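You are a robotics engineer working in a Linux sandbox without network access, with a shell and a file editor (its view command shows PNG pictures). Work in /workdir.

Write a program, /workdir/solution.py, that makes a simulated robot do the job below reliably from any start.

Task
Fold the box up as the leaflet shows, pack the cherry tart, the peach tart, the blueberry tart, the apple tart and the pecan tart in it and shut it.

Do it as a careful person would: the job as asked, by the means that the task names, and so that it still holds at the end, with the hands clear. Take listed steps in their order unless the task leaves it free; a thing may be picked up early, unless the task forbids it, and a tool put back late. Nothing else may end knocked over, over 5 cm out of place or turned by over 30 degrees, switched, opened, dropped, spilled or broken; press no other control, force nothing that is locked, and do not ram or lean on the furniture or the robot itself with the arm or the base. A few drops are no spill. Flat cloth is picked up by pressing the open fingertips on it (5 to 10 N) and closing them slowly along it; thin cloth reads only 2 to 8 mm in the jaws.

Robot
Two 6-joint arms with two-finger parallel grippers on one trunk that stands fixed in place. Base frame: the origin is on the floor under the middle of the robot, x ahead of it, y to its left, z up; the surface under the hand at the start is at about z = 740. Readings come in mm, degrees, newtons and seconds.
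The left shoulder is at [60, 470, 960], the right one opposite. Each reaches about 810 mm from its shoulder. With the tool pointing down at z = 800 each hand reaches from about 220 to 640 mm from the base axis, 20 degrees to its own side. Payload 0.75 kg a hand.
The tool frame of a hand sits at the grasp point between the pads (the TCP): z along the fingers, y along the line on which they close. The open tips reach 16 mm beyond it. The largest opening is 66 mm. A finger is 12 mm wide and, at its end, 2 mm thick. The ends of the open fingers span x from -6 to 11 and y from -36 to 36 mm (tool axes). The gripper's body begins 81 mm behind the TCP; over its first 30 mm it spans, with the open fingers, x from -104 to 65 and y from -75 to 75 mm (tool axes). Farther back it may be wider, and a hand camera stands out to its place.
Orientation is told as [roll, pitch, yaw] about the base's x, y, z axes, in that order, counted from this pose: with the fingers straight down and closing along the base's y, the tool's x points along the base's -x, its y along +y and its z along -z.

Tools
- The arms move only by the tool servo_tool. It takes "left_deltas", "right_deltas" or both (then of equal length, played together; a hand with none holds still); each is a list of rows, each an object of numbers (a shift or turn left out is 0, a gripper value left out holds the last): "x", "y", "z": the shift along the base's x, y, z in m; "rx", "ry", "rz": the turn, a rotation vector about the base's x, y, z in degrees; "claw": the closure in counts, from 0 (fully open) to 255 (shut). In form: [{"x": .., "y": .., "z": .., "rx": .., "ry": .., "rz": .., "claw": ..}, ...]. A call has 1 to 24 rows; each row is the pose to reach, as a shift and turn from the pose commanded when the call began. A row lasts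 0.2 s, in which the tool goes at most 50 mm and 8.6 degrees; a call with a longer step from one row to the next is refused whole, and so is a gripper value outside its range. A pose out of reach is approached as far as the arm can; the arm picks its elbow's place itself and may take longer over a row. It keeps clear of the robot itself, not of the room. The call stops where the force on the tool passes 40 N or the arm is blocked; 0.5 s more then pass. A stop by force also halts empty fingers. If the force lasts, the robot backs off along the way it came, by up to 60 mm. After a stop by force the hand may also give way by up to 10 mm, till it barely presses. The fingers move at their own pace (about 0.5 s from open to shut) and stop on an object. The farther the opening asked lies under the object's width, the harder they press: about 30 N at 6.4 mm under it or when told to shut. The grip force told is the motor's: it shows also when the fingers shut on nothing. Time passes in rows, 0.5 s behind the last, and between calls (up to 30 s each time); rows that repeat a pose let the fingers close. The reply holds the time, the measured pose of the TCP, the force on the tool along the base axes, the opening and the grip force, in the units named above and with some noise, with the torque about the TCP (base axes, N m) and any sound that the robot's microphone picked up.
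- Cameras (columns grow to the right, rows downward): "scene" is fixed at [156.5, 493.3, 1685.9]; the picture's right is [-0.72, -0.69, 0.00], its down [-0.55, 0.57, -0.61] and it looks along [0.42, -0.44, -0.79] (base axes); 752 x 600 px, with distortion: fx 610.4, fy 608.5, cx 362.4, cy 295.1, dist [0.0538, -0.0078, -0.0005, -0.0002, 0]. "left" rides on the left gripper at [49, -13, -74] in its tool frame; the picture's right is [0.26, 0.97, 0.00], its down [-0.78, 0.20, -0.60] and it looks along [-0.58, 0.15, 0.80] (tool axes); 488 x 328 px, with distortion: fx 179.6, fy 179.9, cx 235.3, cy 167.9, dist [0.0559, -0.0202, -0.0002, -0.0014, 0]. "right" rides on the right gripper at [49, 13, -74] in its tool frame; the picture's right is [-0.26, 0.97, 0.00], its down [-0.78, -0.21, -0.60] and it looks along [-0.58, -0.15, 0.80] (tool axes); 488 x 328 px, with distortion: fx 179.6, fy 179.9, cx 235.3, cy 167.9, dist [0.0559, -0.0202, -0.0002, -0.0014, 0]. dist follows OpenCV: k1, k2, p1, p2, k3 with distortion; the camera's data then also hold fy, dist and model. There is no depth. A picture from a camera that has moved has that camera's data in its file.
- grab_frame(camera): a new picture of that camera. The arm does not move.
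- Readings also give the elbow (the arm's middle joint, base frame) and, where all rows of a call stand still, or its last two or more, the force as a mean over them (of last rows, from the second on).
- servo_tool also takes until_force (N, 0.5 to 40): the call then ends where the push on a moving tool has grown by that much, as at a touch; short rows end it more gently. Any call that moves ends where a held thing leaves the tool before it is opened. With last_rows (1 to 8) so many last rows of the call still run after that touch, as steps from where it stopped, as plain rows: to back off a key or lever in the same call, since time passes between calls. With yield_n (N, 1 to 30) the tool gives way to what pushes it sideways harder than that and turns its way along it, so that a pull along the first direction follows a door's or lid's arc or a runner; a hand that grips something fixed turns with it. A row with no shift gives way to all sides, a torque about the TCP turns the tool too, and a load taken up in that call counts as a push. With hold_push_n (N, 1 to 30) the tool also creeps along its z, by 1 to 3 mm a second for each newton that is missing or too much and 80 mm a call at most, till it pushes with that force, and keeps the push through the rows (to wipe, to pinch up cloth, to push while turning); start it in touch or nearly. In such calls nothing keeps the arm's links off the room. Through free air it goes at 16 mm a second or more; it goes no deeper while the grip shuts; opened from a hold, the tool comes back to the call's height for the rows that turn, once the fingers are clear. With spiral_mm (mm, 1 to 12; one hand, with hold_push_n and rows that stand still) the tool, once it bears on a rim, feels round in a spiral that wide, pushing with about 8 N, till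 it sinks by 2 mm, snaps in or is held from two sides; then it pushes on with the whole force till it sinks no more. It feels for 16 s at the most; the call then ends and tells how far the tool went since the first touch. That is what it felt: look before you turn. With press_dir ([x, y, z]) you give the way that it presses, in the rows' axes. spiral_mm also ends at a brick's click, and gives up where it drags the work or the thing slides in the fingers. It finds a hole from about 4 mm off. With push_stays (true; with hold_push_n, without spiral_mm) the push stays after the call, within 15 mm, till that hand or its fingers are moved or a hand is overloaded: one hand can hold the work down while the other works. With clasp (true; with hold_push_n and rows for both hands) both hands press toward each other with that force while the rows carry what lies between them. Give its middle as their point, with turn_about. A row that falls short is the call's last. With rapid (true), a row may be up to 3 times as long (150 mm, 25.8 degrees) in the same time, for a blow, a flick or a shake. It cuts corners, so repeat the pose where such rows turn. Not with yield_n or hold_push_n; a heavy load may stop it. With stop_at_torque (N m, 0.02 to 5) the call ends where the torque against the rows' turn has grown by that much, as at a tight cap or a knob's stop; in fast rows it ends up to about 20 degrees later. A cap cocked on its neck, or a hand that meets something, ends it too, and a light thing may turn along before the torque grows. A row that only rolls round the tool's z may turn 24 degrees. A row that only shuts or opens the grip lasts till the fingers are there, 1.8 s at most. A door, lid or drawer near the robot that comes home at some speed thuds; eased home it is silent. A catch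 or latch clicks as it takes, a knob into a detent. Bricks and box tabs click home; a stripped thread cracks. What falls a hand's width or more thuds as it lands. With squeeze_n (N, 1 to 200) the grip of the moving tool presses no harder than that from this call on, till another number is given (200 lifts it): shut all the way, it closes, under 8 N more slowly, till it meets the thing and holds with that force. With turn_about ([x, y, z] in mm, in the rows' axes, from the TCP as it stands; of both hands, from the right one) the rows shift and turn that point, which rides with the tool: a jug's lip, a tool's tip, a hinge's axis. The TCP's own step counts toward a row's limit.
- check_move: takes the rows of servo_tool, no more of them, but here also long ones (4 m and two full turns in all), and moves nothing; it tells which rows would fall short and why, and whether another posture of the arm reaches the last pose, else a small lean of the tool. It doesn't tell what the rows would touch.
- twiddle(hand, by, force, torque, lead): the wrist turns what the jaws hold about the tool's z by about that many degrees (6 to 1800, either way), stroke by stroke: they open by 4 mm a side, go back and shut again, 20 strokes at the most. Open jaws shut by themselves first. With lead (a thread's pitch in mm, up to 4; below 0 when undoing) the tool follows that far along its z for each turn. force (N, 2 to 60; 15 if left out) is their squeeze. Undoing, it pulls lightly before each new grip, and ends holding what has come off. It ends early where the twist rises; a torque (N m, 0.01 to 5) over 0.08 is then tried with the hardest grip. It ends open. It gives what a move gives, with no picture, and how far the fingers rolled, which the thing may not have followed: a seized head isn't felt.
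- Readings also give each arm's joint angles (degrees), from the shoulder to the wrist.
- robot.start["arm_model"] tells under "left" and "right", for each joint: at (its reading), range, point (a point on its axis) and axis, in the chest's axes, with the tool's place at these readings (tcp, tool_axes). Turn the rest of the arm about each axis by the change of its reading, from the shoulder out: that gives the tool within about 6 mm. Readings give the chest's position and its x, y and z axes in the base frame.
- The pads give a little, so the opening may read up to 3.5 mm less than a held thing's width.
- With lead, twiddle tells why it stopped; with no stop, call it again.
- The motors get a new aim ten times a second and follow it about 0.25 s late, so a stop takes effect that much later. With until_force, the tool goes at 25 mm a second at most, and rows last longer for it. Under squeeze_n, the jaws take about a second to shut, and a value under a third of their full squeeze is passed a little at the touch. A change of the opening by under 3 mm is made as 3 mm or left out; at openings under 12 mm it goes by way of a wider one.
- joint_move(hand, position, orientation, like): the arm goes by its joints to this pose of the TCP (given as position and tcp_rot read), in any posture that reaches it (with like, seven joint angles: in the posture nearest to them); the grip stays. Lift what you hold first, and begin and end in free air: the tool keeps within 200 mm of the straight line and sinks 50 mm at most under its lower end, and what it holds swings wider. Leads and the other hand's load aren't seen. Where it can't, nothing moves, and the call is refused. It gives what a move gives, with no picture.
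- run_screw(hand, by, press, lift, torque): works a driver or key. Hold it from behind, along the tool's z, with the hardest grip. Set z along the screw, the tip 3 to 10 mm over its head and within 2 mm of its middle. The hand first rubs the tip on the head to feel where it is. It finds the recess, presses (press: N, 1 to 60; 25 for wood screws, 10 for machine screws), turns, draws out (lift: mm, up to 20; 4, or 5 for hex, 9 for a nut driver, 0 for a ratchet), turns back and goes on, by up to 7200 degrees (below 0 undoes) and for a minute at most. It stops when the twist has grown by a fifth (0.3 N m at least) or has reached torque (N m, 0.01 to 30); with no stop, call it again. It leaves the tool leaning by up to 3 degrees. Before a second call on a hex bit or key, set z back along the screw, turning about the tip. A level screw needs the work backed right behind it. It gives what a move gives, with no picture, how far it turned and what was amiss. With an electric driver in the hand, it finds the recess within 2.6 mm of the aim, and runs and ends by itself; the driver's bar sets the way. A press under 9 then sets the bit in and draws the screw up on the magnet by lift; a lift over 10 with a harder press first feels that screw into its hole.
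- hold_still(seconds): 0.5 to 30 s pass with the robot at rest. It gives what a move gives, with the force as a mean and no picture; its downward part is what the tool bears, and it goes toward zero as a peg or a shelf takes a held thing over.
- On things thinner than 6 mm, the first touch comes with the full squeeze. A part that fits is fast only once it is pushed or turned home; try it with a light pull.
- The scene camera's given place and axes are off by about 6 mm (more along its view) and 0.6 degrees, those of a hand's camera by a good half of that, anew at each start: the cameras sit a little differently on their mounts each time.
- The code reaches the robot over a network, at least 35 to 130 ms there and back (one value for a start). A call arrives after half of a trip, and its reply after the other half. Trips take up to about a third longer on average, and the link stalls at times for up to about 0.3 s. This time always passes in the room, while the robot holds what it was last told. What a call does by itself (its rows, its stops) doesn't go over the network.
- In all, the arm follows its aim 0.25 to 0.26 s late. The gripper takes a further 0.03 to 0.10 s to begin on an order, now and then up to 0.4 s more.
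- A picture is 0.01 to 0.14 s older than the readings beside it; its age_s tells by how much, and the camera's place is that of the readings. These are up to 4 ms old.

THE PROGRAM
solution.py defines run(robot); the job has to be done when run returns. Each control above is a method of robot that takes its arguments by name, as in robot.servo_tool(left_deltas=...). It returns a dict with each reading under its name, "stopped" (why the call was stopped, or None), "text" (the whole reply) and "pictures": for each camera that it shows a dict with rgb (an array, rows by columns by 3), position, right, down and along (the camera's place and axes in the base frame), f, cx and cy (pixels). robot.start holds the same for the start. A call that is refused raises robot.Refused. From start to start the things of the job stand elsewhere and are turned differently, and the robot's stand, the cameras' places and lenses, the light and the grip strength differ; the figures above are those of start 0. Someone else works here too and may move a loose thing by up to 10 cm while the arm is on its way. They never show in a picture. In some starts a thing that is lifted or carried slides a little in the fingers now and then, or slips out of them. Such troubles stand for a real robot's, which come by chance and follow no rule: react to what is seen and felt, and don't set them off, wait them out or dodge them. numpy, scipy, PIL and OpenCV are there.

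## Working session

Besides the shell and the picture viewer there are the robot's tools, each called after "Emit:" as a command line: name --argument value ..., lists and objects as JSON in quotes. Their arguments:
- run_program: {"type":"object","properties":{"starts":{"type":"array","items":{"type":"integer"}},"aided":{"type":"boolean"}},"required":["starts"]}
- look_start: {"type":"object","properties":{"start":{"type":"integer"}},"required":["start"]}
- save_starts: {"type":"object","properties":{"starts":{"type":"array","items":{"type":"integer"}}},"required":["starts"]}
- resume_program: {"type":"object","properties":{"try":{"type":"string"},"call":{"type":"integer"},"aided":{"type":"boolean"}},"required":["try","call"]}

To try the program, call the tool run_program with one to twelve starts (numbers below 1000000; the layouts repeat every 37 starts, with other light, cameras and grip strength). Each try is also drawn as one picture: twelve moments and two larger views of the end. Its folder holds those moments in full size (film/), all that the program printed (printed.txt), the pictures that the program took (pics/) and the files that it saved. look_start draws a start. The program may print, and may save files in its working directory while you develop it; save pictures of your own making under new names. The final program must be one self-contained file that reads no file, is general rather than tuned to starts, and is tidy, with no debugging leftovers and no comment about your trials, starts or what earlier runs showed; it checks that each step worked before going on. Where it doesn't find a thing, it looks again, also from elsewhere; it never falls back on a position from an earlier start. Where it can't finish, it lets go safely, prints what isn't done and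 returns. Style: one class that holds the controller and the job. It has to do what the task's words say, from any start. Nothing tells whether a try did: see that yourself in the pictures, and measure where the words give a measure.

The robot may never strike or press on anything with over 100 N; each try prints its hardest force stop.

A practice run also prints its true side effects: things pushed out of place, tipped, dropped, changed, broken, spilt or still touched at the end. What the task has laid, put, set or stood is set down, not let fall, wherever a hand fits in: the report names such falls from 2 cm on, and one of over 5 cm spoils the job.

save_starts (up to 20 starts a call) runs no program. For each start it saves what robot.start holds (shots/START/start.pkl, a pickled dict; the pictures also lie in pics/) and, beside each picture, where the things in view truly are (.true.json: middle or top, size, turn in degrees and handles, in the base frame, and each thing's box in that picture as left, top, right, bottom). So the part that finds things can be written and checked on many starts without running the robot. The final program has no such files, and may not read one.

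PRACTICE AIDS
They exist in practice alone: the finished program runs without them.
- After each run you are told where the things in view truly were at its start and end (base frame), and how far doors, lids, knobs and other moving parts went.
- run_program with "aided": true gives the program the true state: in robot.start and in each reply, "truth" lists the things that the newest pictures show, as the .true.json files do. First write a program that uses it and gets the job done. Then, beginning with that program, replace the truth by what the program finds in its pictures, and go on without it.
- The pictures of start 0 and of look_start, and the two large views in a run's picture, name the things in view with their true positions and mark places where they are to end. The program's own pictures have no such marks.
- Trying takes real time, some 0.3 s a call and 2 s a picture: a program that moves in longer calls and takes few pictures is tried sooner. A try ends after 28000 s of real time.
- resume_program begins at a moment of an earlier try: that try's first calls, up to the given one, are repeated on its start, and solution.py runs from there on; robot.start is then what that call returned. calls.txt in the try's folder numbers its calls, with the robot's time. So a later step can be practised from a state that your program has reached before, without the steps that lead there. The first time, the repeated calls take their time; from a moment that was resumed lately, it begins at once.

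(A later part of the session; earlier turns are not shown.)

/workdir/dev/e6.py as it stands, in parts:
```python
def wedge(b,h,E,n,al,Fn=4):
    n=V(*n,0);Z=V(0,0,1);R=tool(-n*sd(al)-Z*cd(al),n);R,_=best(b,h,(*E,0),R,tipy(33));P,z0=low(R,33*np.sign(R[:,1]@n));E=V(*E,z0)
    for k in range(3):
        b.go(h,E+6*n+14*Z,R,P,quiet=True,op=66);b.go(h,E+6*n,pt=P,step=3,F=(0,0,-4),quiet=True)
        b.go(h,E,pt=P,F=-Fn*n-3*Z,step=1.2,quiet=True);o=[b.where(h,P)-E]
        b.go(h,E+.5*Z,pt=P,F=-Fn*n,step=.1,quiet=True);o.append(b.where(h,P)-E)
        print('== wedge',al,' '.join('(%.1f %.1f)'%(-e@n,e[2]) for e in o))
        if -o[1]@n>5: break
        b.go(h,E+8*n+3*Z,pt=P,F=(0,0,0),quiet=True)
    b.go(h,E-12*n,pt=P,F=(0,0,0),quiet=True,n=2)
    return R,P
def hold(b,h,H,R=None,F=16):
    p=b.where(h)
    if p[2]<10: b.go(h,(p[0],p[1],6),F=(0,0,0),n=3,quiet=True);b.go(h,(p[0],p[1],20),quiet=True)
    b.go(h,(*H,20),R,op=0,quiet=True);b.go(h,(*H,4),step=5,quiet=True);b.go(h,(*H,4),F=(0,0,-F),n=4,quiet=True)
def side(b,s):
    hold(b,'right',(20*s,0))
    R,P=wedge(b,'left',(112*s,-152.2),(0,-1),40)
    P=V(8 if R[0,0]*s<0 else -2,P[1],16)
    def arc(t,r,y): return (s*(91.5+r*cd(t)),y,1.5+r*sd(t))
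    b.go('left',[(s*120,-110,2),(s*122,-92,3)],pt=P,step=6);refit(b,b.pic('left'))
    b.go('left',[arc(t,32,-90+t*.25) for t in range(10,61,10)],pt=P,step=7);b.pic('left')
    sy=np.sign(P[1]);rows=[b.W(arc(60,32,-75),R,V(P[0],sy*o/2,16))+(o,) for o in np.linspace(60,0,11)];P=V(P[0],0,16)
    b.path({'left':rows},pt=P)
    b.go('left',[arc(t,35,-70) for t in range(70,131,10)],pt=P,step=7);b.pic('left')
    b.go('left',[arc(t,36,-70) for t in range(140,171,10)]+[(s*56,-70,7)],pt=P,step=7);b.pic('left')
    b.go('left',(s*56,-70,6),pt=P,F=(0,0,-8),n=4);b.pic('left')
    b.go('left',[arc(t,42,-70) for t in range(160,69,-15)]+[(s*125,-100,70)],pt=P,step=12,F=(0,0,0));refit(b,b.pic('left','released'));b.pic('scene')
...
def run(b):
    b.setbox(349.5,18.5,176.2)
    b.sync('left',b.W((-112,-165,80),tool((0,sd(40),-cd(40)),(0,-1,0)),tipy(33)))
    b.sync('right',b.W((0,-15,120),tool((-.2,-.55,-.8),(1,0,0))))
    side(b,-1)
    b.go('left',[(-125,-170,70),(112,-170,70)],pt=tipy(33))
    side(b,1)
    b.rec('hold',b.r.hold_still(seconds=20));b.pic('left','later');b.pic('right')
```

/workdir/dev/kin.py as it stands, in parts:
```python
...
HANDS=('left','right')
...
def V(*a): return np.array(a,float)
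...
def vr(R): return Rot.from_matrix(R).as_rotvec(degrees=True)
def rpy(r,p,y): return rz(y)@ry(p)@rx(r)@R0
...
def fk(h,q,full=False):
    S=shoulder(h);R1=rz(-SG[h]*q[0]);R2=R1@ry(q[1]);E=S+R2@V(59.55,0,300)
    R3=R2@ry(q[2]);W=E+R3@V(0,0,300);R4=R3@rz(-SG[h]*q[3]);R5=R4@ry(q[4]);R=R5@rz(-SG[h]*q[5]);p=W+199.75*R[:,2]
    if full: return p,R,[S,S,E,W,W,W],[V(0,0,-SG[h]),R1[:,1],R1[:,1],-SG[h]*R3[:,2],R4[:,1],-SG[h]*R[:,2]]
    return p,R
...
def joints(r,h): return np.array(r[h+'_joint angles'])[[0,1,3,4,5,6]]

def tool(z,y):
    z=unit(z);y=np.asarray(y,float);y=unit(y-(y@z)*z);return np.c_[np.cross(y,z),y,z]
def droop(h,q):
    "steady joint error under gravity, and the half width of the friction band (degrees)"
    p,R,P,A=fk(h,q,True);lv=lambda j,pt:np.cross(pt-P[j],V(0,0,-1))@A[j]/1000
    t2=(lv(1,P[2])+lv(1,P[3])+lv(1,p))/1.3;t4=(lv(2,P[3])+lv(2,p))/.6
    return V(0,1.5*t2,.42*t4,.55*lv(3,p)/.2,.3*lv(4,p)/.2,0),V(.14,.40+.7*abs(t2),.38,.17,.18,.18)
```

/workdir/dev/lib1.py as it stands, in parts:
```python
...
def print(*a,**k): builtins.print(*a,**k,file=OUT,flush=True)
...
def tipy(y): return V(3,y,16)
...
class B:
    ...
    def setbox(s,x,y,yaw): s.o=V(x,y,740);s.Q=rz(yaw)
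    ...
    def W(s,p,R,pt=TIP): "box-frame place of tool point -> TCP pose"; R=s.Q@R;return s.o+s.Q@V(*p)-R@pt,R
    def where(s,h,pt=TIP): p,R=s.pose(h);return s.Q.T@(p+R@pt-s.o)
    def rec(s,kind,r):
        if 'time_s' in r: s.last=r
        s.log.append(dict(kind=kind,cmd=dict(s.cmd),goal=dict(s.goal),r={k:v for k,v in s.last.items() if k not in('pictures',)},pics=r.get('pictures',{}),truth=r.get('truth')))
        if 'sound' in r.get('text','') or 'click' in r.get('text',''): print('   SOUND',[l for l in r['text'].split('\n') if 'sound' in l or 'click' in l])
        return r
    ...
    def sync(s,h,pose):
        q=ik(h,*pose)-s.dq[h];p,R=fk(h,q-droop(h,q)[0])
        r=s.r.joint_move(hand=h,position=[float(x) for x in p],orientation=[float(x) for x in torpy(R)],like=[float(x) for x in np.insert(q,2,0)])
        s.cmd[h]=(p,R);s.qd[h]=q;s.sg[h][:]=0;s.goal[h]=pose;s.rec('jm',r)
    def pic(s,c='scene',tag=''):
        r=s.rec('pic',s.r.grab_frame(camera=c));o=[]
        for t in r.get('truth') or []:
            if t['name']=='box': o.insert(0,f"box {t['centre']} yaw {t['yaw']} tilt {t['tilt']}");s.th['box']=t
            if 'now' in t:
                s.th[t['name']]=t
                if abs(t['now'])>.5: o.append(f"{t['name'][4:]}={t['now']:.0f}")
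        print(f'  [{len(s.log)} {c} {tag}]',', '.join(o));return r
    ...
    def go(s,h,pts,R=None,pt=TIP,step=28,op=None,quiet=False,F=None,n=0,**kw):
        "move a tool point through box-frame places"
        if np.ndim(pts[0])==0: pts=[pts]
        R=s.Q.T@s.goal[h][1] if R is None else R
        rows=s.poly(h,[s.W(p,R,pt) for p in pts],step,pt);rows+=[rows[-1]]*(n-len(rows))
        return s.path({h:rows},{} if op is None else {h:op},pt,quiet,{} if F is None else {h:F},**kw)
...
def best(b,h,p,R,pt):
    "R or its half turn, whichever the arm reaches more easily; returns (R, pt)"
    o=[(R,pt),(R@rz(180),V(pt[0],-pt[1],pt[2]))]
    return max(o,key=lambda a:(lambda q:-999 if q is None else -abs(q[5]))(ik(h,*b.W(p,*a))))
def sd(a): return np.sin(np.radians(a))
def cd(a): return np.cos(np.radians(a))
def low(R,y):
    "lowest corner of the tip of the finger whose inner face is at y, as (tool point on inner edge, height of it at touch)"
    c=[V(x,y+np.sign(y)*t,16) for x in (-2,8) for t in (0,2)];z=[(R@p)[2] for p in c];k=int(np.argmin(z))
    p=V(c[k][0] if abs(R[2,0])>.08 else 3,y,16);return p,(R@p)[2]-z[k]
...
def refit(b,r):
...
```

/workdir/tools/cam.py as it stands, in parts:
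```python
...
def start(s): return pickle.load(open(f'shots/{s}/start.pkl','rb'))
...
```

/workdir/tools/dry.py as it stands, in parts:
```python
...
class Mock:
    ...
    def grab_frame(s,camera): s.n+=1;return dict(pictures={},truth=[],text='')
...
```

Emit:
run_program --starts '[16,23,17]' --aided true

```text
start 16: the program ran to its end; ended at 143 s after 100 calls; force stops 0; side effects: none; picture: runs/016_start16/film.png
truly, at the start (base frame, mm): box middle [349.0, 18.0, 741.0], turned 176.0 degrees; cherry tart middle [596.0, -591.0, 760.0], turned 21.0 degrees; box inside top [349.0, 17.0, 743.0], turned 176.0 degrees; peach tart middle [568.0, -506.0, 760.0], turned 61.0 degrees; blueberry tart middle [531.0, -424.0, 760.0], turned 101.0 degrees; apple tart middle [508.0, 412.0, 760.0], turned 141.0 degrees; pecan tart middle [471.0, 499.0, 760.0], turned -179.0 degrees; box front wall middle [357.0, 139.0, 741.0], turned to -0.0 degrees (shut 90.0, open 0.0); box wall top middle [359.0, 166.0, 741.0], turned to -0.0 degrees (shut 90.0, open 0.0); box inner wall middle [361.0, 193.0, 741.0], turned to 0.0 degrees (shut 90.0, open 0.0); box right front ear middle [242.0, 149.0, 741.0], turned to -0.0 degrees (shut 90.0, open 0.0); box right side middle [233.0, 26.0, 741.0], turned to 0.0 degrees (shut 90.0, open 0.0); box left front ear middle [472.0, 133.0, 741.0], turned to -0.0 degrees (shut 90.0, open 0.0); box left side middle [464.0, 10.0, 741.0], turned to 0.0 degrees (shut 90.0, open 0.0); box back wall middle [340.0, -102.0, 741.0], turned to -0.0 degrees (shut 90.0, open 0.0); box lid flap middle [325.0, -328.0, 741.0], turned to 0.0 degrees (shut 90.0, open 0.0)
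truly, at the end (base frame, mm): box middle [349.0, 18.0, 741.0], turned 176.0 degrees; cherry tart middle [596.0, -591.0, 760.0], turned 21.0 degrees; box inside top [349.0, 17.0, 743.0], turned 176.0 degrees; peach tart middle [568.0, -506.0, 760.0], turned 61.0 degrees; blueberry tart middle [531.0, -424.0, 760.0], turned 101.0 degrees; apple tart middle [508.0, 412.0, 760.0], turned 141.0 degrees; pecan tart middle [471.0, 499.0, 760.0], turned -179.0 degrees; box inner wall middle [361.0, 193.0, 741.0], turned to 0.0 degrees (shut 90.0, open 0.0); box wall top middle [359.0, 166.0, 741.0], turned to -0.0 degrees (shut 90.0, open 0.0); box front wall middle [357.0, 139.0, 741.0], turned to -0.0 degrees (shut 90.0, open 0.0); box left front ear middle [472.0, 133.0, 741.0], turned to -0.0 degrees (shut 90.0, open 0.0); box right front ear middle [242.0, 149.0, 741.0], turned to -0.0 degrees (shut 90.0, open 0.0); box lid flap middle [325.0, -328.0, 741.0], turned to 0.0 degrees (shut 90.0, open 0.0); box left lid wing middle [438.0, -228.0, 741.0], turned to 0.0 degrees (shut 90.0, open 0.0); cooling board middle [489.0, 455.0, 745.0], turned 21.0 degrees; cooling board middle [565.0, -507.0, 745.0], turned 21.0 degrees
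truly, parts that move: box front wall turns from 90 (shut) to 0 (open) degrees: -0 at the start, -0 to -0 on the way, -0 at the end; box wall top turns from 90 (shut) to 0 (open) degrees: -0 at the start, -0 to -0 on the way, -0 at the end; box inner wall turns from 90 (shut) to 0 (open) degrees: 0 at the start, 0 to 0 on the way, 0 at the end; box right front ear turns from 90 (shut) to 0 (open) degrees: -0 at the start, -0 to -0 on the way, -0 at the end; box right side turns from 90 (shut) to 0 (open) degrees: 0 at the start, 0 to 0 on the way, 0 at the end; box left front ear turns from 90 (shut) to 0 (open) degrees: -0 at the start, -0 to -0 on the way, -0 at the end; box left side turns from 90 (shut) to 0 (open) degrees: 0 at the start, 0 to 0 on the way, 0 at the end; box back wall turns from 90 (shut) to 0 (open) degrees: -0 at the start, -0 to -0 on the way, -0 at the end

start 23: the program ran to its end; ended at 152 s after 103 calls; force stops 0; side effects: none; picture: runs/016_start23/film.png
truly, at the start (base frame, mm): box middle [323.0, 91.0, 741.0], turned -161.0 degrees; cherry tart middle [565.0, -297.0, 760.0], turned 156.0 degrees; box inside top [323.0, 90.0, 743.0], turned -161.0 degrees; peach tart middle [524.0, -378.0, 760.0], turned -164.0 degrees; blueberry tart middle [492.0, -462.0, 760.0], turned -124.0 degrees; apple tart middle [572.0, 489.0, 760.0], turned -160.0 degrees; pecan tart middle [479.0, 501.0, 760.0], turned -120.0 degrees; box front wall middle [284.0, 206.0, 741.0], turned to -0.0 degrees (shut 90.0, open 0.0); box wall top middle [275.0, 232.0, 741.0], turned to -0.0 degrees (shut 90.0, open 0.0); box right lid wing middle [300.0, -170.0, 741.0], turned to 0.0 degrees (shut 90.0, open 0.0); box left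 side middle [432.0, 128.0, 741.0], turned to 0.0 degrees (shut 90.0, open 0.0); box left front ear middle [393.0, 244.0, 741.0], turned to -0.0 degrees (shut 90.0, open 0.0); box inner wall middle [267.0, 257.0, 741.0], turned to 0.0 degrees (shut 90.0, open 0.0); box lid middle [399.0, -132.0, 741.0], turned to 0.0 degrees (shut 90.0, open 0.0); box right side middle [213.0, 54.0, 741.0], turned to 0.0 degrees (shut 90.0, open 0.0); box right back ear middle [252.0, -60.0, 741.0], turned to 0.0 degrees (shut 90.0, open 0.0)
truly, at the end (base frame, mm): box middle [323.0, 91.0, 741.0], turned -161.0 degrees; cherry tart middle [565.0, -297.0, 760.0], turned 156.0 degrees; box inside top [323.0, 90.0, 743.0], turned -161.0 degrees; peach tart middle [524.0, -378.0, 760.0], turned -164.0 degrees; blueberry tart middle [492.0, -462.0, 760.0], turned -124.0 degrees; apple tart middle [572.0, 489.0, 760.0], turned -160.0 degrees; pecan tart middle [479.0, 501.0, 760.0], turned -120.0 degrees; box left front ear middle [393.0, 244.0, 741.0], turned to -0.0 degrees (shut 90.0, open 0.0); box front wall middle [284.0, 206.0, 741.0], turned to -0.0 degrees (shut 90.0, open 0.0); box wall top middle [275.0, 232.0, 741.0], turned to -0.0 degrees (shut 90.0, open 0.0); box inner wall middle [267.0, 257.0, 741.0], turned to 0.0 degrees (shut 90.0, open 0.0); box left side middle [432.0, 128.0, 741.0], turned to 0.0 degrees (shut 90.0, open 0.0); cooling board middle [527.0, -379.0, 745.0], turned 156.0 degrees; box lid flap middle [435.0, -238.0, 741.0], turned to 0.0 degrees (shut 90.0, open 0.0); box left back ear middle [471.0, 15.0, 741.0], turned to 0.0 degrees (shut 90.0, open 0.0); box right side middle [213.0, 54.0, 741.0], turned to 0.0 degrees (shut 90.0, open 0.0)
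truly, parts that move: box front wall turns from 90 (shut) to 0 (open) degrees: -0 at the start, -0 to -0 on the way, -0 at the end; box wall top turns from 90 (shut) to 0 (open) degrees: -0 at the start, -0 to -0 on the way, -0 at the end; box right lid wing turns from 90 (shut) to 0 (open) degrees: 0 at the start, 0 to 0 on the way, 0 at the end; box left side turns from 90 (shut) to 0 (open) degrees: 0 at the start, 0 to 0 on the way, 0 at the end; box left front ear turns from 90 (shut) to 0 (open) degrees: -0 at the start, -0 to -0 on the way, -0 at the end; box inner wall turns from 90 (shut) to 0 (open) degrees: 0 at the start, 0 to 0 on the way, 0 at the end; box lid turns from 90 (shut) to 0 (open) degrees: 0 at the start, 0 to 0 on the way, 0 at the end; box right side turns from 90 (shut) to 0 (open) degrees: 0 at the start, 0 to 0 on the way, 0 at the end

start 17: the program ran to its end; ended at 154 s after 102 calls; force stops 0; side effects: none; picture: runs/016_start17/film.png
truly, at the start (base frame, mm): box middle [464.0, 57.0, 741.0], turned -172.0 degrees; cherry tart middle [587.0, -413.0, 760.0], turned 120.0 degrees; box inside top [464.0, 56.0, 743.0], turned -172.0 degrees; peach tart middle [506.0, -453.0, 760.0], turned 160.0 degrees; blueberry tart middle [430.0, -501.0, 760.0], turned -160.0 degrees; apple tart middle [487.0, 356.0, 760.0], turned 130.0 degrees; pecan tart middle [467.0, 448.0, 760.0], turned 170.0 degrees; box right lid wing middle [393.0, -194.0, 741.0], turned to 0.0 degrees (shut 90.0, open 0.0); box lid middle [497.0, -176.0, 741.0], turned to 0.0 degrees (shut 90.0, open 0.0); box lid flap middle [513.0, -286.0, 741.0], turned to 0.0 degrees (shut 90.0, open 0.0); box right side middle [350.0, 41.0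, 741.0], turned to 0.0 degrees (shut 90.0, open 0.0); box right back ear middle [367.0, -78.0, 741.0], turned to 0.0 degrees (shut 90.0, open 0.0); box right front ear middle [333.0, 163.0, 741.0], turned to -0.0 degrees (shut 90.0, open 0.0); box back wall middle [481.0, -62.0, 741.0], turned to -0.0 degrees (shut 90.0, open 0.0); box left lid wing middle [602.0, -165.0, 741.0], turned to 0.0 degrees (shut 90.0, open 0.0); box front wall middle [447.0, 177.0, 741.0], turned to -0.0 degrees (shut 90.0, open 0.0)
truly, at the end (base frame, mm): box middle [464.0, 57.0, 741.0], turned -172.0 degrees; cherry tart middle [587.0, -413.0, 760.0], turned 120.0 degrees; box inside top [464.0, 56.0, 743.0], turned -172.0 degrees; peach tart middle [506.0, -453.0, 760.0], turned 160.0 degrees; blueberry tart middle [430.0, -501.0, 760.0], turned -160.0 degrees; apple tart middle [487.0, 356.0, 760.0], turned 130.0 degrees; pecan tart middle [467.0, 448.0, 760.0], turned 170.0 degrees; box inner wall middle [440.0, 231.0, 741.0], turned to 0.0 degrees (shut 90.0, open 0.0); box wall top middle [443.0, 204.0, 741.0], turned to -0.0 degrees (shut 90.0, open 0.0); box front wall middle [447.0, 177.0, 741.0], turned to -0.0 degrees (shut 90.0, open 0.0); box right front ear middle [333.0, 163.0, 741.0], turned to -0.0 degrees (shut 90.0, open 0.0); cooling board middle [477.0, 402.0, 745.0], turned 10.0 degrees; cooling board middle [507.0, -456.0, 745.0], turned 120.0 degrees; box left front ear middle [561.0, 195.0, 741.0], turned to -0.0 degrees (shut 90.0, open 0.0); box right side middle [350.0, 41.0, 741.0], turned to 0.0 degrees (shut 90.0, open 0.0); box lid flap middle [513.0, -286.0, 741.0], turned to 0.0 degrees (shut 90.0, open 0.0)
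truly, parts that move: box right lid wing turns from 90 (shut) to 0 (open) degrees: 0 at the start, 0 to 0 on the way, 0 at the end; box lid turns from 90 (shut) to 0 (open) degrees: 0 at the start, 0 to 0 on the way, 0 at the end; box lid flap turns from 90 (shut) to 0 (open) degrees: 0 at the start, 0 to 0 on the way, 0 at the end; box right side turns from 90 (shut) to 0 (open) degrees: 0 at the start, 0 to 0 on the way, 0 at the end; box right back ear turns from 90 (shut) to 0 (open) degrees: 0 at the start, 0 to 0 on the way, 0 at the end; box right front ear turns from 90 (shut) to 0 (open) degrees: -0 at the start, -0 to -0 on the way, -0 at the end; box back wall turns from 90 (shut) to 0 (open) degrees: -0 at the start, -0 to -0 on the way, -0 at the end; box left lid wing turns from 90 (shut) to 0 (open) degrees: 0 at the start, 0 to 0 on the way, 0 at the end
```

```bash
cd /workdir; for d in $(ls -d runs/*|tail -3); do echo $d; cut -c1-400 $d/out.txt; done
```

```text
runs/016_start16
left hand would fall short: row 8, 9, 10, 11, 12, 13, 14, 15, 16, 17, 18, 19, 20, 21, 22, 23, 24 (row 8: the arm would meet the robot's body; short by 7.0 mm and 0.0 degrees; no clear posture reaches the last pose from here)
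0 0 [(760, (232, "e robot's body")), (800, (192, "e robot's body")), (850, (182, "e robot's body")), (900, None), (1000, None)]
0 250 [(760, (233, "e robot's body")), (800, (193, "e robot's body")), (850, (183, "e robot's body")), (900, None), (1000, None)]
90 0 [(760, (252, "e robot's body")), (800, (232, "e robot's body")), (850, (202, "e robot's body")), (900, (92, ' the shoulder)')), (1000, (92, ' the shoulder)'))]
90 250 [(760, (243, "e robot's body")), (800, (233, "e robot's body")), (850, (203, "e robot's body")), (900, (73, ' the shoulder)')), (1000, (73, ' the shoulder)'))]
180 0 [(760, (202, "e robot's body")), (800, (192, "e robot's body")), (850, (172, "e robot's body")), (900, None), (1000, None)]
180 250 [(760, (203, "e robot's body")), (800, (193, "e robot's body")), (850, (173, "e robot's body")), (900, None), (1000, None)]
runs/016_start17
left hand would fall short: row 8, 9, 10, 11, 12, 13, 14, 15, 16, 17, 18, 19, 20, 21, 22, 23, 24 (row 8: the arm would meet the robot's body; short by 7.0 mm and 0.0 degrees; no clear posture reaches the last pose from here)
0 0 [(760, (232, "e robot's body")), (800, (192, "e robot's body")), (850, (182, "e robot's body")), (900, None), (1000, None)]
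0 250 [(760, (233, "e robot's body")), (800, (193, "e robot's body")), (850, (183, "e robot's body")), (900, None), (1000, None)]
90 0 [(760, (252, "e robot's body")), (800, (232, "e robot's body")), (850, (202, "e robot's body")), (900, (92, ' the shoulder)')), (1000, (82, ' the shoulder)'))]
90 250 [(760, (243, "e robot's body")), (800, (233, "e robot's body")), (850, (203, "e robot's body")), (900, (73, ' the shoulder)')), (1000, (73, ' the shoulder)'))]
180 0 [(760, (202, "e robot's body")), (800, (192, "e robot's body")), (850, (172, "e robot's body")), (900, None), (1000, None)]
180 250 [(760, (203, "e robot's body")), (800, (193, "e robot's body")), (850, (173, "e robot's body")), (900, None), (1000, None)]
runs/016_start23
trouble None ["right hand out of reach, approached as far as the arm can: row 21 (row 21: the arm would meet the robot's body; short by 4.0 mm and 5.0 degrees)"]
left hand would fall short: row 8, 9, 10, 11, 12, 13, 14, 15, 16, 17, 18, 19, 20, 21, 22, 23, 24 (row 8: the arm would meet the robot's body; short by 7.0 mm and 0.0 degrees; no clear posture reaches the last pose from here)
0 0 [(760, (232, "e robot's body")), (800, (192, "e robot's body")), (850, (182, "e robot's body")), (900, None), (1000, None)]
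0 250 [(760, (233, "e robot's body")), (800, (193, "e robot's body")), (850, (183, "e robot's body")), (900, None), (1000, None)]
90 0 [(760, (252, "e robot's body")), (800, (232, "e robot's body")), (850, (202, "e robot's body")), (900, (92, ' the shoulder)')), (1000, (92, ' the shoulder)'))]
90 250 [(760, (243, "e robot's body")), (800, (233, "e robot's body")), (850, (203, "e robot's body")), (900, (73, ' the shoulder)')), (1000, (73, ' the shoulder)'))]
180 0 [(760, (202, "e robot's body")), (800, (192, "e robot's body")), (850, (172, "e robot's body")), (900, None), (1000, None)]
180 250 [(760, (203, "e robot's body")), (800, (193, "e robot's body")), (850, (173, "e robot's body")), (900, None), (1000, None)]
```

```bash
cd /workdir
cat > tools/idfit.py <<'E'
import pickle,glob
exec(open('dev/kin.py').read());np.set_printoptions(precision=3)
def lev(h,q):
    p,R,P,A=fk(h,q,True);lv=lambda j,pt:np.cross(pt-P[j],V(0,0,-1))@A[j]/1000
    return p,R,P,A,lv
def feats(h,q):
    p,R,P,A,lv=lev(h,q);W=P[3];c=W-R[:,0]*100
    o=[]
    for j in range(6):
        f=[]
        if j==1: f=[lv(1,P[2]),lv(1,W)-lv(1,P[2]),lv(1,p)-lv(1,W)]
        if j==2: f=[lv(2,W),lv(2,p)-lv(2,W)]
        if j in(3,4): f=[lv(j,p),lv(j,c)]
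        if j==5: f=[lv(j,c)]
        o.append(f)
    return o
for d in sorted(glob.glob('runs/016*')):
    D=pickle.load(open(d+'/id.pkl','rb'))
    for h in HANDS:
        print(d[-7:],h)
        for j in range(6):
            X=[];S=[];E=[]
            for k,e in enumerate(D):
                qa,dq,qm=e[h][:3]
                if abs(dq[j])<1.9: continue
                X.append(feats(h,qm)[j]+[1]);S.append(np.sign(dq[j]));E.append(qm[j]-qa[j])
            X=np.array(X);S=np.array(S);E=np.array(E);g=np.zeros(len(E))
            for it in range(4):
                A=np.c_[X,-S,-S*abs(g)] if it and j in (1,2,4) else np.c_[X,-S];x=np.linalg.lstsq(A,E,rcond=None)[0];g=X[:,:-1]@x[:X.shape[1]-1]
            print('  ',j,x,'rms %.3f'%np.std(E-A@x))
E
python3 tools/idfit.py
```

```text
start16 left
   0 [0.046 0.207] rms 0.123
   1 [ 3.88   2.784  1.171 -0.056  0.682  0.375] rms 0.163
   2 [ 1.876 -0.726 -0.112  0.636 -0.531] rms 0.176
   3 [ 3.641  2.038 -0.06   0.219] rms 0.305
   4 [ 1.649  0.736 -0.021  0.273 -0.291] rms 0.223
   5 [0.725 0.108 0.184] rms 0.370
start16 right
   0 [-0.037  0.174] rms 0.105
   1 [ 4.438  2.273  0.793 -0.028  0.593  0.385] rms 0.124
   2 [-1.206  0.775  0.519  0.432 -0.012] rms 0.172
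   3 [ 1.612  0.916 -0.019  0.25 ] rms 0.212
   4 [-0.674  1.289  0.034  0.237  0.761] rms 0.203
   5 [-0.724 -0.045  0.306] rms 0.267
start17 left
   0 [0.018 0.165] rms 0.125
   1 [3.964 1.727 0.502 0.148 0.552 0.571] rms 0.158
   2 [-1.034  0.095  0.486  0.358  0.906] rms 0.228
   3 [1.881 1.683 0.024 0.192] rms 0.225
   4 [ 2.653 -0.471  0.04   0.269 -0.621] rms 0.223
   5 [-3.978  0.031  0.25 ] rms 0.304
start17 right
   0 [0.032 0.198] rms 0.136
   1 [ 5.781 -1.049 -1.634  0.605  0.87   0.426] rms 0.183
   2 [ 1.783  3.53  -0.387  0.693 -0.224] rms 0.231
   3 [ 4.884  2.175 -0.047  0.167] rms 0.263
   4 [0.21  1.104 0.11  0.221 0.982] rms 0.205
   5 [-0.997  0.044  0.345] rms 0.333
start23 left
   0 [-0.013  0.19 ] rms 0.112
   1 [3.383 2.233 0.865 0.101 0.405 0.6  ] rms 0.064
   2 [ 1.504  0.015  0.004  0.514 -0.301] rms 0.110
   3 [2.917 2.799 0.029 0.15 ] rms 0.298
   4 [ 1.366  0.195 -0.041  0.226  0.176] rms 0.185
   5 [-4.126 -0.026  0.228] rms 0.347
start23 right
   0 [0.004 0.158] rms 0.089
   1 [4.695 0.667 1.161 0.272 0.562 0.618] rms 0.112
   2 [ 1.305  1.522 -0.06   0.477  0.147] rms 0.145
   3 [ 1.557  1.261 -0.005  0.249] rms 0.180
   4 [ 0.329  1.206  0.031  0.355 -1.167] rms 0.163
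   5 [ 0.326 -0.005  0.161] rms 0.266
```

```bash
cd /workdir; cat > tools/idfit2.py <<'E'
import pickle,glob
exec(open('dev/kin.py').read());np.set_printoptions(precision=2)
for d in sorted(glob.glob('runs/016*'))[:2]:
    D=pickle.load(open(d+'/id.pkl','rb'))
    for h in HANDS[:1] if '17' in d else HANDS:
        print(d[-7:],h)
        for k in range(0,40,4):
            a,b=D[k+1][h],D[k+3][h]
            s=np.sign(a[1]);ea=a[2]-a[0];eb=b[2]-b[0];sag,f=droop(h,a[0])
            print(a[0].round(0).astype(int),'mid-sag',(ea+eb)/2-sag,'fric',(eb-ea)/2*s,'%.2f'%f[1])
E
python3 tools/idfit2.py
```

```text
start16 left
[ 39  15 120  -8  21  22] mid-sag [ 0.1   0.12 -0.07 -0.15 -0.13  0.24] fric [0.15 1.25 0.4  0.4  0.25 0.25] 0.89
[ 29   8 125  23  38   6] mid-sag [-0.07  0.34 -0.12  0.29  0.02 -0.12] fric [0.3  1.   0.5  0.05 0.15 0.45] 0.82
[ 48  16 111  11  44 -77] mid-sag [-0.    0.18 -0.05 -0.16 -0.17  0.16] fric [0.2  1.15 0.45 0.25 0.1  0.25] 0.90
[ 38   4 130  30  16 -84] mid-sag [ 0.14  0.05 -0.02 -0.3   0.06  0.27] fric [ 0.1   0.9   0.5  -0.2   0.05 -0.3 ] 0.82
[ 22  17 123  74  38 -67] mid-sag [ 0.   -0.1  -0.07 -0.36  0.13  0.51] fric [ 0.25  1.15  0.5   0.45  0.25 -0.05] 0.88
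[ 38  28  99  21  33 -61] mid-sag [-0.    0.2   0.13  0.13 -0.48 -0.27] fric [0.25 1.15 0.3  0.3  0.45 0.3 ] 1.01
[ 41  13 115  -4  29  22] mid-sag [ 0.09  0.1  -0.31 -0.07  0.35  0.13] fric [0.1  1.35 0.3  0.25 0.25 0.25] 0.90
[ 32  16 115  34  24 -73] mid-sag [ 0.09 -0.06 -0.29 -0.77  0.13  0.65] fric [ 0.3   1.2   0.45  0.4   0.2  -0.15] 0.92
[ 20   5 135  56  44 -38] mid-sag [ 0.16  0.12 -0.08 -0.01  0.06  0.28] fric [ 0.3   1.1   0.4   0.35  0.25 -0.1 ] 0.76
[ 55   0 133 -11  33 115] mid-sag [ 0.16  0.1  -0.13 -0.05  0.13  0.24] fric [ 0.2   1.15  0.3  -0.    0.05  0.35] 0.76
start16 right
[  29   28   93   22   49 -121] mid-sag [-0.03  0.2  -0.01  0.14 -0.27 -0.15] fric [0.15 1.25 0.25 0.15 0.15 0.25] 1.01
[ 31  20 112  48  40 -21] mid-sag [-0.21  0.35 -0.35 -0.08  0.31 -0.06] fric [0.2  1.   0.45 0.2  0.25 0.25] 0.93
[  46   18  112   23   40 -113] mid-sag [-0.11  0.08 -0.16  0.02  0.22 -0.22] fric [0.35 0.95 0.4  0.4  0.3  0.6 ] 0.91
[  39   27   92    8   45 -101] mid-sag [-0.1   0.21 -0.27 -0.03  0.03 -0.13] fric [0.1  1.15 0.35 0.1  0.1  0.3 ] 1.02
[ 50   9 127  -5  38 124] mid-sag [-0.08  0.03  0.1   0.27 -0.19 -0.19] fric [0.35 0.95 0.45 0.35 0.3  0.4 ] 0.81
[39 34 84 -2 54 10] mid-sag [ 0.06  0.19 -0.31 -0.04  0.22  0.02] fric [ 0.15  1.2   0.4   0.2  -0.    0.4 ] 1.05
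[  33   25   99   38   37 -144] mid-sag [-0.07 -0.02 -0.06  0.08 -0.07 -0.11] fric [0.1  1.15 0.45 0.3  0.3  0.4 ] 1.00
[  51    8  125   21   33 -122] mid-sag [ 0.01  0.11 -0.06 -0.15 -0.07 -0.13] fric [0.15 1.   0.55 0.3  0.6  0.05] 0.83
[ 32  32  86   5  58 -38] mid-sag [ 0.    0.15 -0.29 -0.07  0.12  0.19] fric [0.15 1.3  0.6  0.3  0.5  0.15] 1.03
[ 40   7 125  28  31 -17] mid-sag [ 0.07 -0.   -0.08 -0.21 -0.04  0.27] fric [0.2  1.05 0.4  0.35 0.2  0.5 ] 0.83
start17 left
[ 37   9 122  -9  32 -24] mid-sag [ 0.2   0.07  0.25 -0.34 -0.33  0.5 ] fric [0.15 1.25 0.7  0.15 0.3  0.3 ] 0.84
[ 46  13 121  26  34 -59] mid-sag [-0.06  0.09 -0.06  0.09  0.03 -0.25] fric [0.05 1.15 0.65 0.2  0.2  0.35] 0.86
[ 35  18 104  -2  52  77] mid-sag [-0.06  0.18 -0.36  0.27  0.26 -0.19] fric [0.1  1.   0.45 0.25 0.4  0.35] 0.93
[ 18  28  96  42  57 -15] mid-sag [-0.09 -0.01  0.02  0.08  0.12 -0.09] fric [ 0.35  1.35  0.4   0.35  0.35 -0.15] 0.99
[41 30 88 -1 57 62] mid-sag [ 0.05  0.13 -0.02  0.1   0.    0.03] fric [0.05 1.45 0.75 0.25 0.4  0.1 ] 1.02
[  16    8  134   59   53 -133] mid-sag [ 0.23  0.29 -0.25 -0.06 -0.1   0.19] fric [0.25 1.15 0.65 0.4  0.25 0.2 ] 0.77
[ 33  31  86  15  49 -91] mid-sag [ 0.01 -0.01 -0.02  0.06 -0.09 -0.12] fric [0.15 1.45 0.7  0.   0.1  0.45] 1.05
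[ 39  23 106 -16  17 103] mid-sag [ 0.07  0.13 -0.4   0.15  0.22 -0.25] fric [0.2  1.15 0.4  0.05 0.1  0.5 ] 0.99
[ 40  19 109   0  32  29] mid-sag [ 0.14 -0.13  0.   -0.04  0.01  0.29] fric [0.05 1.05 0.5  0.2  0.2  0.15] 0.94
[  34   27   89    6   63 -145] mid-sag [-0.02  0.04 -0.33 -0.04  0.22 -0.14] fric [ 0.2   1.3   0.25  0.25 -0.    0.25] 1.00
```

```bash
cd /workdir; python3 - <<'E'
import pickle,glob
exec(open('dev/kin.py').read());np.set_printoptions(precision=2)
L=pickle.load(open('runs/015_start16/log.pkl','rb'))
for h in HANDS:
    P=[];Q=[]
    for e in L:
        if e['kind']=='pic': continue
        r=e['r'];p,R=fk(h,joints(r,h));P.append(V(*r[h+'_position'])-p);Q.append(vr(rpy(*r[h+'_tcp_rot'])@R.T))
    print(h,np.mean(P,0),np.std(P,0),np.mean(Q,0),np.std(Q,0))
for n in range(42,49): r=L[n]['r'];print(r['right_joint angles'],r['right_position'],r['right_tcp_rot'])
print(L[45]['r'].keys())
import pickle
for s in (0,5,16,23,17):
    st=pickle.load(open(f'shots/{s}/start.pkl','rb'));print(s,st['chest position'],st['chest axes'][0],[ (V(*st[h+'_position'])-fk(h,joints(st,h))[0]) for h in HANDS])
E
```

```text
left [ 0.14 -0.02  0.08] [0.32 0.22 0.26] [-0.01 -0.02  0.06] [0.05 0.05 0.06]
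right [-0.09  0.19  0.09] [0.29 0.22 0.29] [ 0.06  0.03 -0.02] [0.04 0.04 0.06]
[59.6, 40.0, 0.0, 99.7, 43.7, 6.1, -71.8] [325.9, 10.8, 761.6] [-15.5, -33.1, 93.7]
[59.4, 39.9, 0.0, 99.8, 43.5, 6.4, -71.7] [325.3, 9.9, 761.0] [-15.3, -32.9, 93.7]
[59.4, 39.9, 0.0, 99.8, 43.4, 6.5, -71.6] [325.3, 9.8, 761.1] [-15.3, -32.9, 93.8]
[59.4, 39.9, 0.0, 99.8, 43.4, 6.5, -71.6] [325.2, 9.9, 761.2] [-15.3, -32.9, 93.8]
[59.4, 39.9, 0.0, 99.8, 43.4, 6.5, -71.6] [325.2, 9.9, 761.2] [-15.2, -32.9, 93.8]
[59.4, 39.9, 0.0, 99.8, 43.4, 6.5, -71.6] [325.3, 9.8, 761.1] [-15.2, -32.9, 93.7]
[59.4, 39.9, 0.0, 99.8, 43.9, 6.6, -72.1] [325.0, 10.1, 761.4] [-15.2, -32.9, 93.7]
dict_keys(['stopped', 'text', 'time_s', 'left_position', 'left_tcp_rot', 'left_force', 'left_ft_torque', 'left_opening', 'left_grasp_force', 'left_joint angles', 'left_elbow', 'right_position', 'right_tcp_rot', 'right_force', 'right_ft_torque', 'right_opening', 'right_grasp_force', 'right_joint angles', 'right_elbow', "left joints allow a turn about the tool's z of", 'chest position', 'chest axes', 'truth'])
0 [0.1, 0.1, 959.9] [1.0, -0.0004, 0.0] [array([-0.31,  0.1 , -0.39]), array([-0.89,  0.03,  0.13])]
5 [-0.1, 0.0, 960.1] [1.0, -0.0004, 0.0] [array([ 0.46, -0.04,  0.29]), array([ 0.07, -0.18,  0.19])]
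16 [0.0, -0.0, 960.0] [1.0, 0.0, 0.0] [array([0.51, 0.26, 0.19]), array([ 0.07, -0.1 ,  0.06])]
23 [0.1, 0.0, 960.0] [1.0, -0.0004, 0.0] [array([ 0.3 , -0.18, -0.11]), array([-0.05, -0.04,  0.19])]
17 [-0.1, 0.1, 960.1] [1.0, -0.0004, 0.0] [array([ 0.24,  0.2 , -0.03]), array([ 0.27, -0.16,  0.03])]
```

```bash
cd /workdir; python3 - <<'E'
s=open('dev/e6.py').read()
a=s.index('def wedge');c=s.index('def hold')
s=s[:a]+'''def wedge(b,h,E,n,al,L,top=28,Fn=4):
    n=V(*n,0);Z=V(0,0,1);R=tool(-n*sd(al)-Z*cd(al),n);R,_=best(b,h,(*E,0),R,tipy(33));P,z0=low(R,33*np.sign(R[:,1]@n));E=V(*E,z0)
    for k in range(3):
        b.go(h,E+4*n+14*Z,R,P,quiet=True,op=66);b.go(h,E+4*n-1.5*Z,pt=P,step=3,quiet=True);o=[b.where(h,P)-E];f=V(*b.last[h+'_force'])
        b.go(h,E-.5*Z,pt=P,F=-Fn*n,step=1,quiet=True);o.append(b.where(h,P)-E)
        b.go(h,E+1*Z,pt=P,step=.3,quiet=True);o.append(b.where(h,P)-E)
        b.go(h,[E+L*sd(t)*Z-L*(1-cd(t))*n for t in range(4,top+1,4)],pt=P,step=2.2,quiet=True);o.append(b.where(h,P)-E)
        print('== lift',al,f,' '.join('(%.1f %.1f)'%(-e@n,e[2]) for e in o));refit(b,b.pic(h))
        b.go(h,E+8*n+L*sd(top)*Z,pt=P,F=(0,0,0),quiet=True,step=5);b.pic(h,'released')
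        b.go(h,E+6*n,pt=P,step=7,quiet=True)
        b.go(h,E-6*n,pt=P,F=-2*n,step=2,quiet=True);e=b.where(h,P)-E;print('   in',e)
        if -e@n>4: break
        b.go(h,E+8*n+3*Z,pt=P,F=(0,0,0),quiet=True)
    b.go(h,E-12*n,pt=P,F=(0,0,0),quiet=True,n=2)
    return R,P
'''+s[c:]
s=s.replace("(0,-1),40)","(0,-1),36,58.7)").replace("    b.go('left',[(-125,-170,70),(112,-170,70)],pt=tipy(33))\n    side(b,1)\n","")
open('dev/e6.py','w').write(s)
E
cat dev/kin.py dev/vis.py dev/lib1.py dev/e6.py > solution.py; python3 tools/dry.py 16
```

```text
1 jm left [ 23.2  31.8  91.7  50.5  51.4 -17.2]
2 jm right [ 58.2  27.9  91.8  12.4  23.1 -40.5]
calls 33 time 58
```

Emit:
run_program --starts '[16]' --aided true

```text
start 16: the program ran to its end; ended at 76 s after 44 calls; force stops 0; side effects: tart box is still touched; picture: runs/017_start16/film.png
truly, at the start (base frame, mm): box middle [349.0, 18.0, 741.0], turned 176.0 degrees; cherry tart middle [596.0, -591.0, 760.0], turned 21.0 degrees; box inside top [349.0, 17.0, 743.0], turned 176.0 degrees; peach tart middle [568.0, -506.0, 760.0], turned 61.0 degrees; blueberry tart middle [531.0, -424.0, 760.0], turned 101.0 degrees; apple tart middle [508.0, 412.0, 760.0], turned 141.0 degrees; pecan tart middle [471.0, 499.0, 760.0], turned -179.0 degrees; box front wall middle [357.0, 139.0, 741.0], turned to -0.0 degrees (shut 90.0, open 0.0); box wall top middle [359.0, 166.0, 741.0], turned to -0.0 degrees (shut 90.0, open 0.0); box inner wall middle [361.0, 193.0, 741.0], turned to 0.0 degrees (shut 90.0, open 0.0); box right front ear middle [242.0, 149.0, 741.0], turned to -0.0 degrees (shut 90.0, open 0.0); box right side middle [233.0, 26.0, 741.0], turned to 0.0 degrees (shut 90.0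, open 0.0); box left front ear middle [472.0, 133.0, 741.0], turned to -0.0 degrees (shut 90.0, open 0.0); box left side middle [464.0, 10.0, 741.0], turned to 0.0 degrees (shut 90.0, open 0.0); box back wall middle [340.0, -102.0, 741.0], turned to -0.0 degrees (shut 90.0, open 0.0); box lid flap middle [325.0, -328.0, 741.0], turned to 0.0 degrees (shut 90.0, open 0.0)
truly, at the end (base frame, mm): box middle [355.0, 17.0, 741.0], turned 168.0 degrees; cherry tart middle [596.0, -591.0, 760.0], turned 21.0 degrees; box inside top [355.0, 15.0, 743.0], turned 168.0 degrees; peach tart middle [568.0, -506.0, 760.0], turned 61.0 degrees; blueberry tart middle [531.0, -424.0, 760.0], turned 101.0 degrees; apple tart middle [508.0, 412.0, 760.0], turned 141.0 degrees; pecan tart middle [471.0, 499.0, 760.0], turned -179.0 degrees; box left front ear middle [490.0, 96.0, 768.0], turned to 67.1 degrees (shut 90.0, open 0.0); box left side middle [469.0, -6.0, 742.0], turned to 0.0 degrees (shut 90.0, open 0.0); box back wall middle [331.0, -101.0, 742.0], turned to 0.0 degrees (shut 90.0, open 0.0); box front wall middle [380.0, 135.0, 742.0], turned to 0.0 degrees (shut 90.0, open 0.0); box right side middle [242.0, 41.0, 742.0], turned to 0.0 degrees (shut 90.0, open 0.0); box wall top middle [386.0, 162.0, 742.0], turned to -0.0 degrees (shut 90.0, open 0.0); box left back ear middle [444.0, -124.0, 742.0], turned to 0.3 degrees (shut 90.0, open 0.0); box inner wall middle [391.0, 189.0, 742.0], turned to -0.0 degrees (shut 90.0, open 0.0); box right back ear middle [218.0, -77.0, 742.0], turned to 0.0 degrees (shut 90.0, open 0.0)
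truly, parts that move: box front wall turns from 90 (shut) to 0 (open) degrees: -0 at the start, -0 to -0 on the way, 0 at the end; box wall top turns from 90 (shut) to 0 (open) degrees: -0 at the start, -0 to -0 on the way, -0 at the end; box inner wall turns from 90 (shut) to 0 (open) degrees: 0 at the start, 0 to 0 on the way, -0 at the end; box right front ear turns from 90 (shut) to 0 (open) degrees: -0 at the start, -0 to -0 on the way, 0 at the end; box right side turns from 90 (shut) to 0 (open) degrees: 0 at the start, 0 to 0 on the way, 0 at the end; box left front ear turns from 90 (shut) to 0 (open) degrees: -0 at the start, -0 to 128.4 on the way, 67.1 at the end; box left side turns from 90 (shut) to 0 (open) degrees: 0 at the start, 0 to 4.9 on the way, 0 at the end; box back wall turns from 90 (shut) to 0 (open) degrees: -0 at the start, -0 to -0 on the way, 0 at the end
```

```bash
cd /workdir; cat $(ls -d runs/*|tail -1)/out.txt
```

```text
== lift 36 [-5.2  3.6  4.7] (-3.4 0.9) (0.0 0.2) (0.3 0.3) (25.0 25.7)
  [11 left ] box [349.0, 18.0, 741.0] yaw 175.0 tilt 0
  [13 left released] box [349.0, 18.0, 741.0] yaw 175.0 tilt 0
   in [-1.6  0.4  0.2]
== lift 36 [-5.9  3.6  5. ] (-3.9 0.4) (0.9 0.3) (0.5 1.2) (25.7 27.1)
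  [22 left ] box [349.0, 17.0, 741.0] yaw 175.0 tilt 0, left front ear=4
  [24 left released] box [349.0, 17.0, 741.0] yaw 175.0 tilt 0, left front ear=4
   in [ 3.1 11.6  0.9]
#28 t=41.4 left goal [-122.  -92.    3.] err [-1.8 -5.4 -0.9] F [ 9.6 -7.2  2.1] op 66.0 0.0 
  [29 left ] box [349.0, 17.0, 741.0] yaw 175.0 tilt 0, left front ear=48
#30 t=43.3 left goal [-107.5  -75.    29.2] err [ -7.2 -15.  -11.2] F [-9.8  1.3 -5.2] op 66.0 0.1 
  [31 left ] box [349.0, 17.0, 741.0] yaw 175.0 tilt 0, left front ear=121, left side=2
#32 t=46.2 left goal [-107.5  -75.    29.2] err [-2.1 13.2 11.6] F [-7.9  8.5 11. ] op 17.6 21.5 
#33 t=48.5 left goal [-69.  -70.   28.3] err [ 0.6 -0.7 -2. ] F [-6.8  3.7 -3.3] op 0.0 17.5 
  [34 left ] box [349.0, 17.0, 741.0] yaw 175.0 tilt 0, left front ear=86
#35 t=50.2 left goal [-56. -70.   7.] err [-1.3  0.4  1.7] F [-1.7  0.3  1.8] op 0.0 17.4 
  [36 left ] box [349.0, 17.0, 741.0] yaw 175.0 tilt 0, left front ear=71
#37 t=51.7 left goal [-56. -70.   6.] err [ 0.4 -0.8 -2.9] F [-3.7 -0.6 12.4] op 0.0 17.1 
  [38 left ] box [349.0, 17.0, 741.0] yaw 175.0 tilt 0, left front ear=71
#39 t=54.7 left goal [-125. -100.   70.] err [ 0.7 -0.2 -4. ] F [ 0.3  0.1 -3.9] op 0.0 17.5 
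  [40 left released] box [356.0, 17.0, 741.0] yaw 168.0 tilt 0, left front ear=67
  [41 scene ] box [356.0, 17.0, 741.0] yaw 168.0 tilt 0, left front ear=67
  [43 left later] box [355.0, 17.0, 741.0] yaw 168.0 tilt 0, left front ear=67
  [44 right ] box [355.0, 17.0, 741.0] yaw 168.0 tilt 0, left front ear=67
```

```bash
cd /workdir
cat > dev/e8.py <<'E'
def hold(b,h,H,R=None,F=16):
    p=b.where(h)
    if p[2]<10: b.go(h,(p[0],p[1],6),F=(0,0,0),n=3,quiet=True);b.go(h,(p[0],p[1],20),quiet=True)
    b.go(h,(*H,20),R,op=0,quiet=True);b.go(h,(*H,4),step=5,quiet=True);b.go(h,(*H,4),F=(0,0,-F),n=4,quiet=True)
def ang(b,h,name):
    r=b.rec('pic',b.r.grab_frame(camera=h));refit(b,r)
    return {t['name']:t.get('now') for t in r['truth']}.get(name,-99)
def trial(b,h,E,n,al,L,Fn,name,step):
    n=V(*n,0);Z=V(0,0,1);R=tool(-n*sd(al)-Z*cd(al),n);R,_=best(b,h,(*E,0),R,tipy(33));P,z0=low(R,33*np.sign(R[:,1]@n));E=V(*E,z0)
    b.go(h,E+4*n+14*Z,R,P,quiet=True,op=66);b.go(h,E+4*n-1.5*Z,pt=P,step=3,quiet=True);zt=(b.where(h,P)-E)[2]
    b.go(h,E-.5*Z,pt=P,F=-Fn*n,step=1,quiet=True);e=b.where(h,P)-E;o='(%.1f %.1f)'%(-e@n,e[2]-zt)
    b.go(h,E+1*Z,pt=P,step=.3,quiet=True)
    for t in (5,9,13,17):
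        b.go(h,E+L*sd(t)*Z-L*(1-cd(t))*n,pt=P,step=step,quiet=True);e=b.where(h,P)-E;a=ang(b,h,name)
        o+=' | in %.1f z %.1f card %.1f F %.0f'%(-e@n,e[2]-zt,L*sd(a),V(*b.last[h+'_force'])@(b.Q@n))
        if a<2: break
    b.go(h,E+8*n+20*Z,pt=P,F=(0,0,0),quiet=True,step=5);a=ang(b,h,name);o+=' set %.1f'%a
    if a>.6:
        b.go(h,[E-20*n+20*Z,E-20*n+2*Z],pt=P,quiet=True,step=8);b.go(h,E-20*n+22*Z,pt=P,quiet=True,step=8);o+=' flattened %.1f'%ang(b,h,name)
    print(al,Fn,step,o)
@wrap
def run(b):
    b.setbox(349.5,18.5,176.2)
    b.sync('left',b.W((-112,-165,80),tool((0,sd(40),-cd(40)),(0,-1,0)),tipy(33)))
    b.sync('right',b.W((0,-15,120),tool((-.2,-.55,-.8),(1,0,0))))
    hold(b,'right',(-40,0))
    for al,Fn,st in ((36,4,1),(36,2,1),(20,4,1),(20,2,1),(50,4,1),(50,2,1),(36,6,1),(28,3,.5),(28,3,4),(12,3,1)):
        trial(b,'left',(-112,-152.2),(0,-1),al,58.7,Fn,'box left front ear',st)
E
cat dev/kin.py dev/vis.py dev/lib1.py dev/e8.py > solution.py
```

```text
(no output)
```

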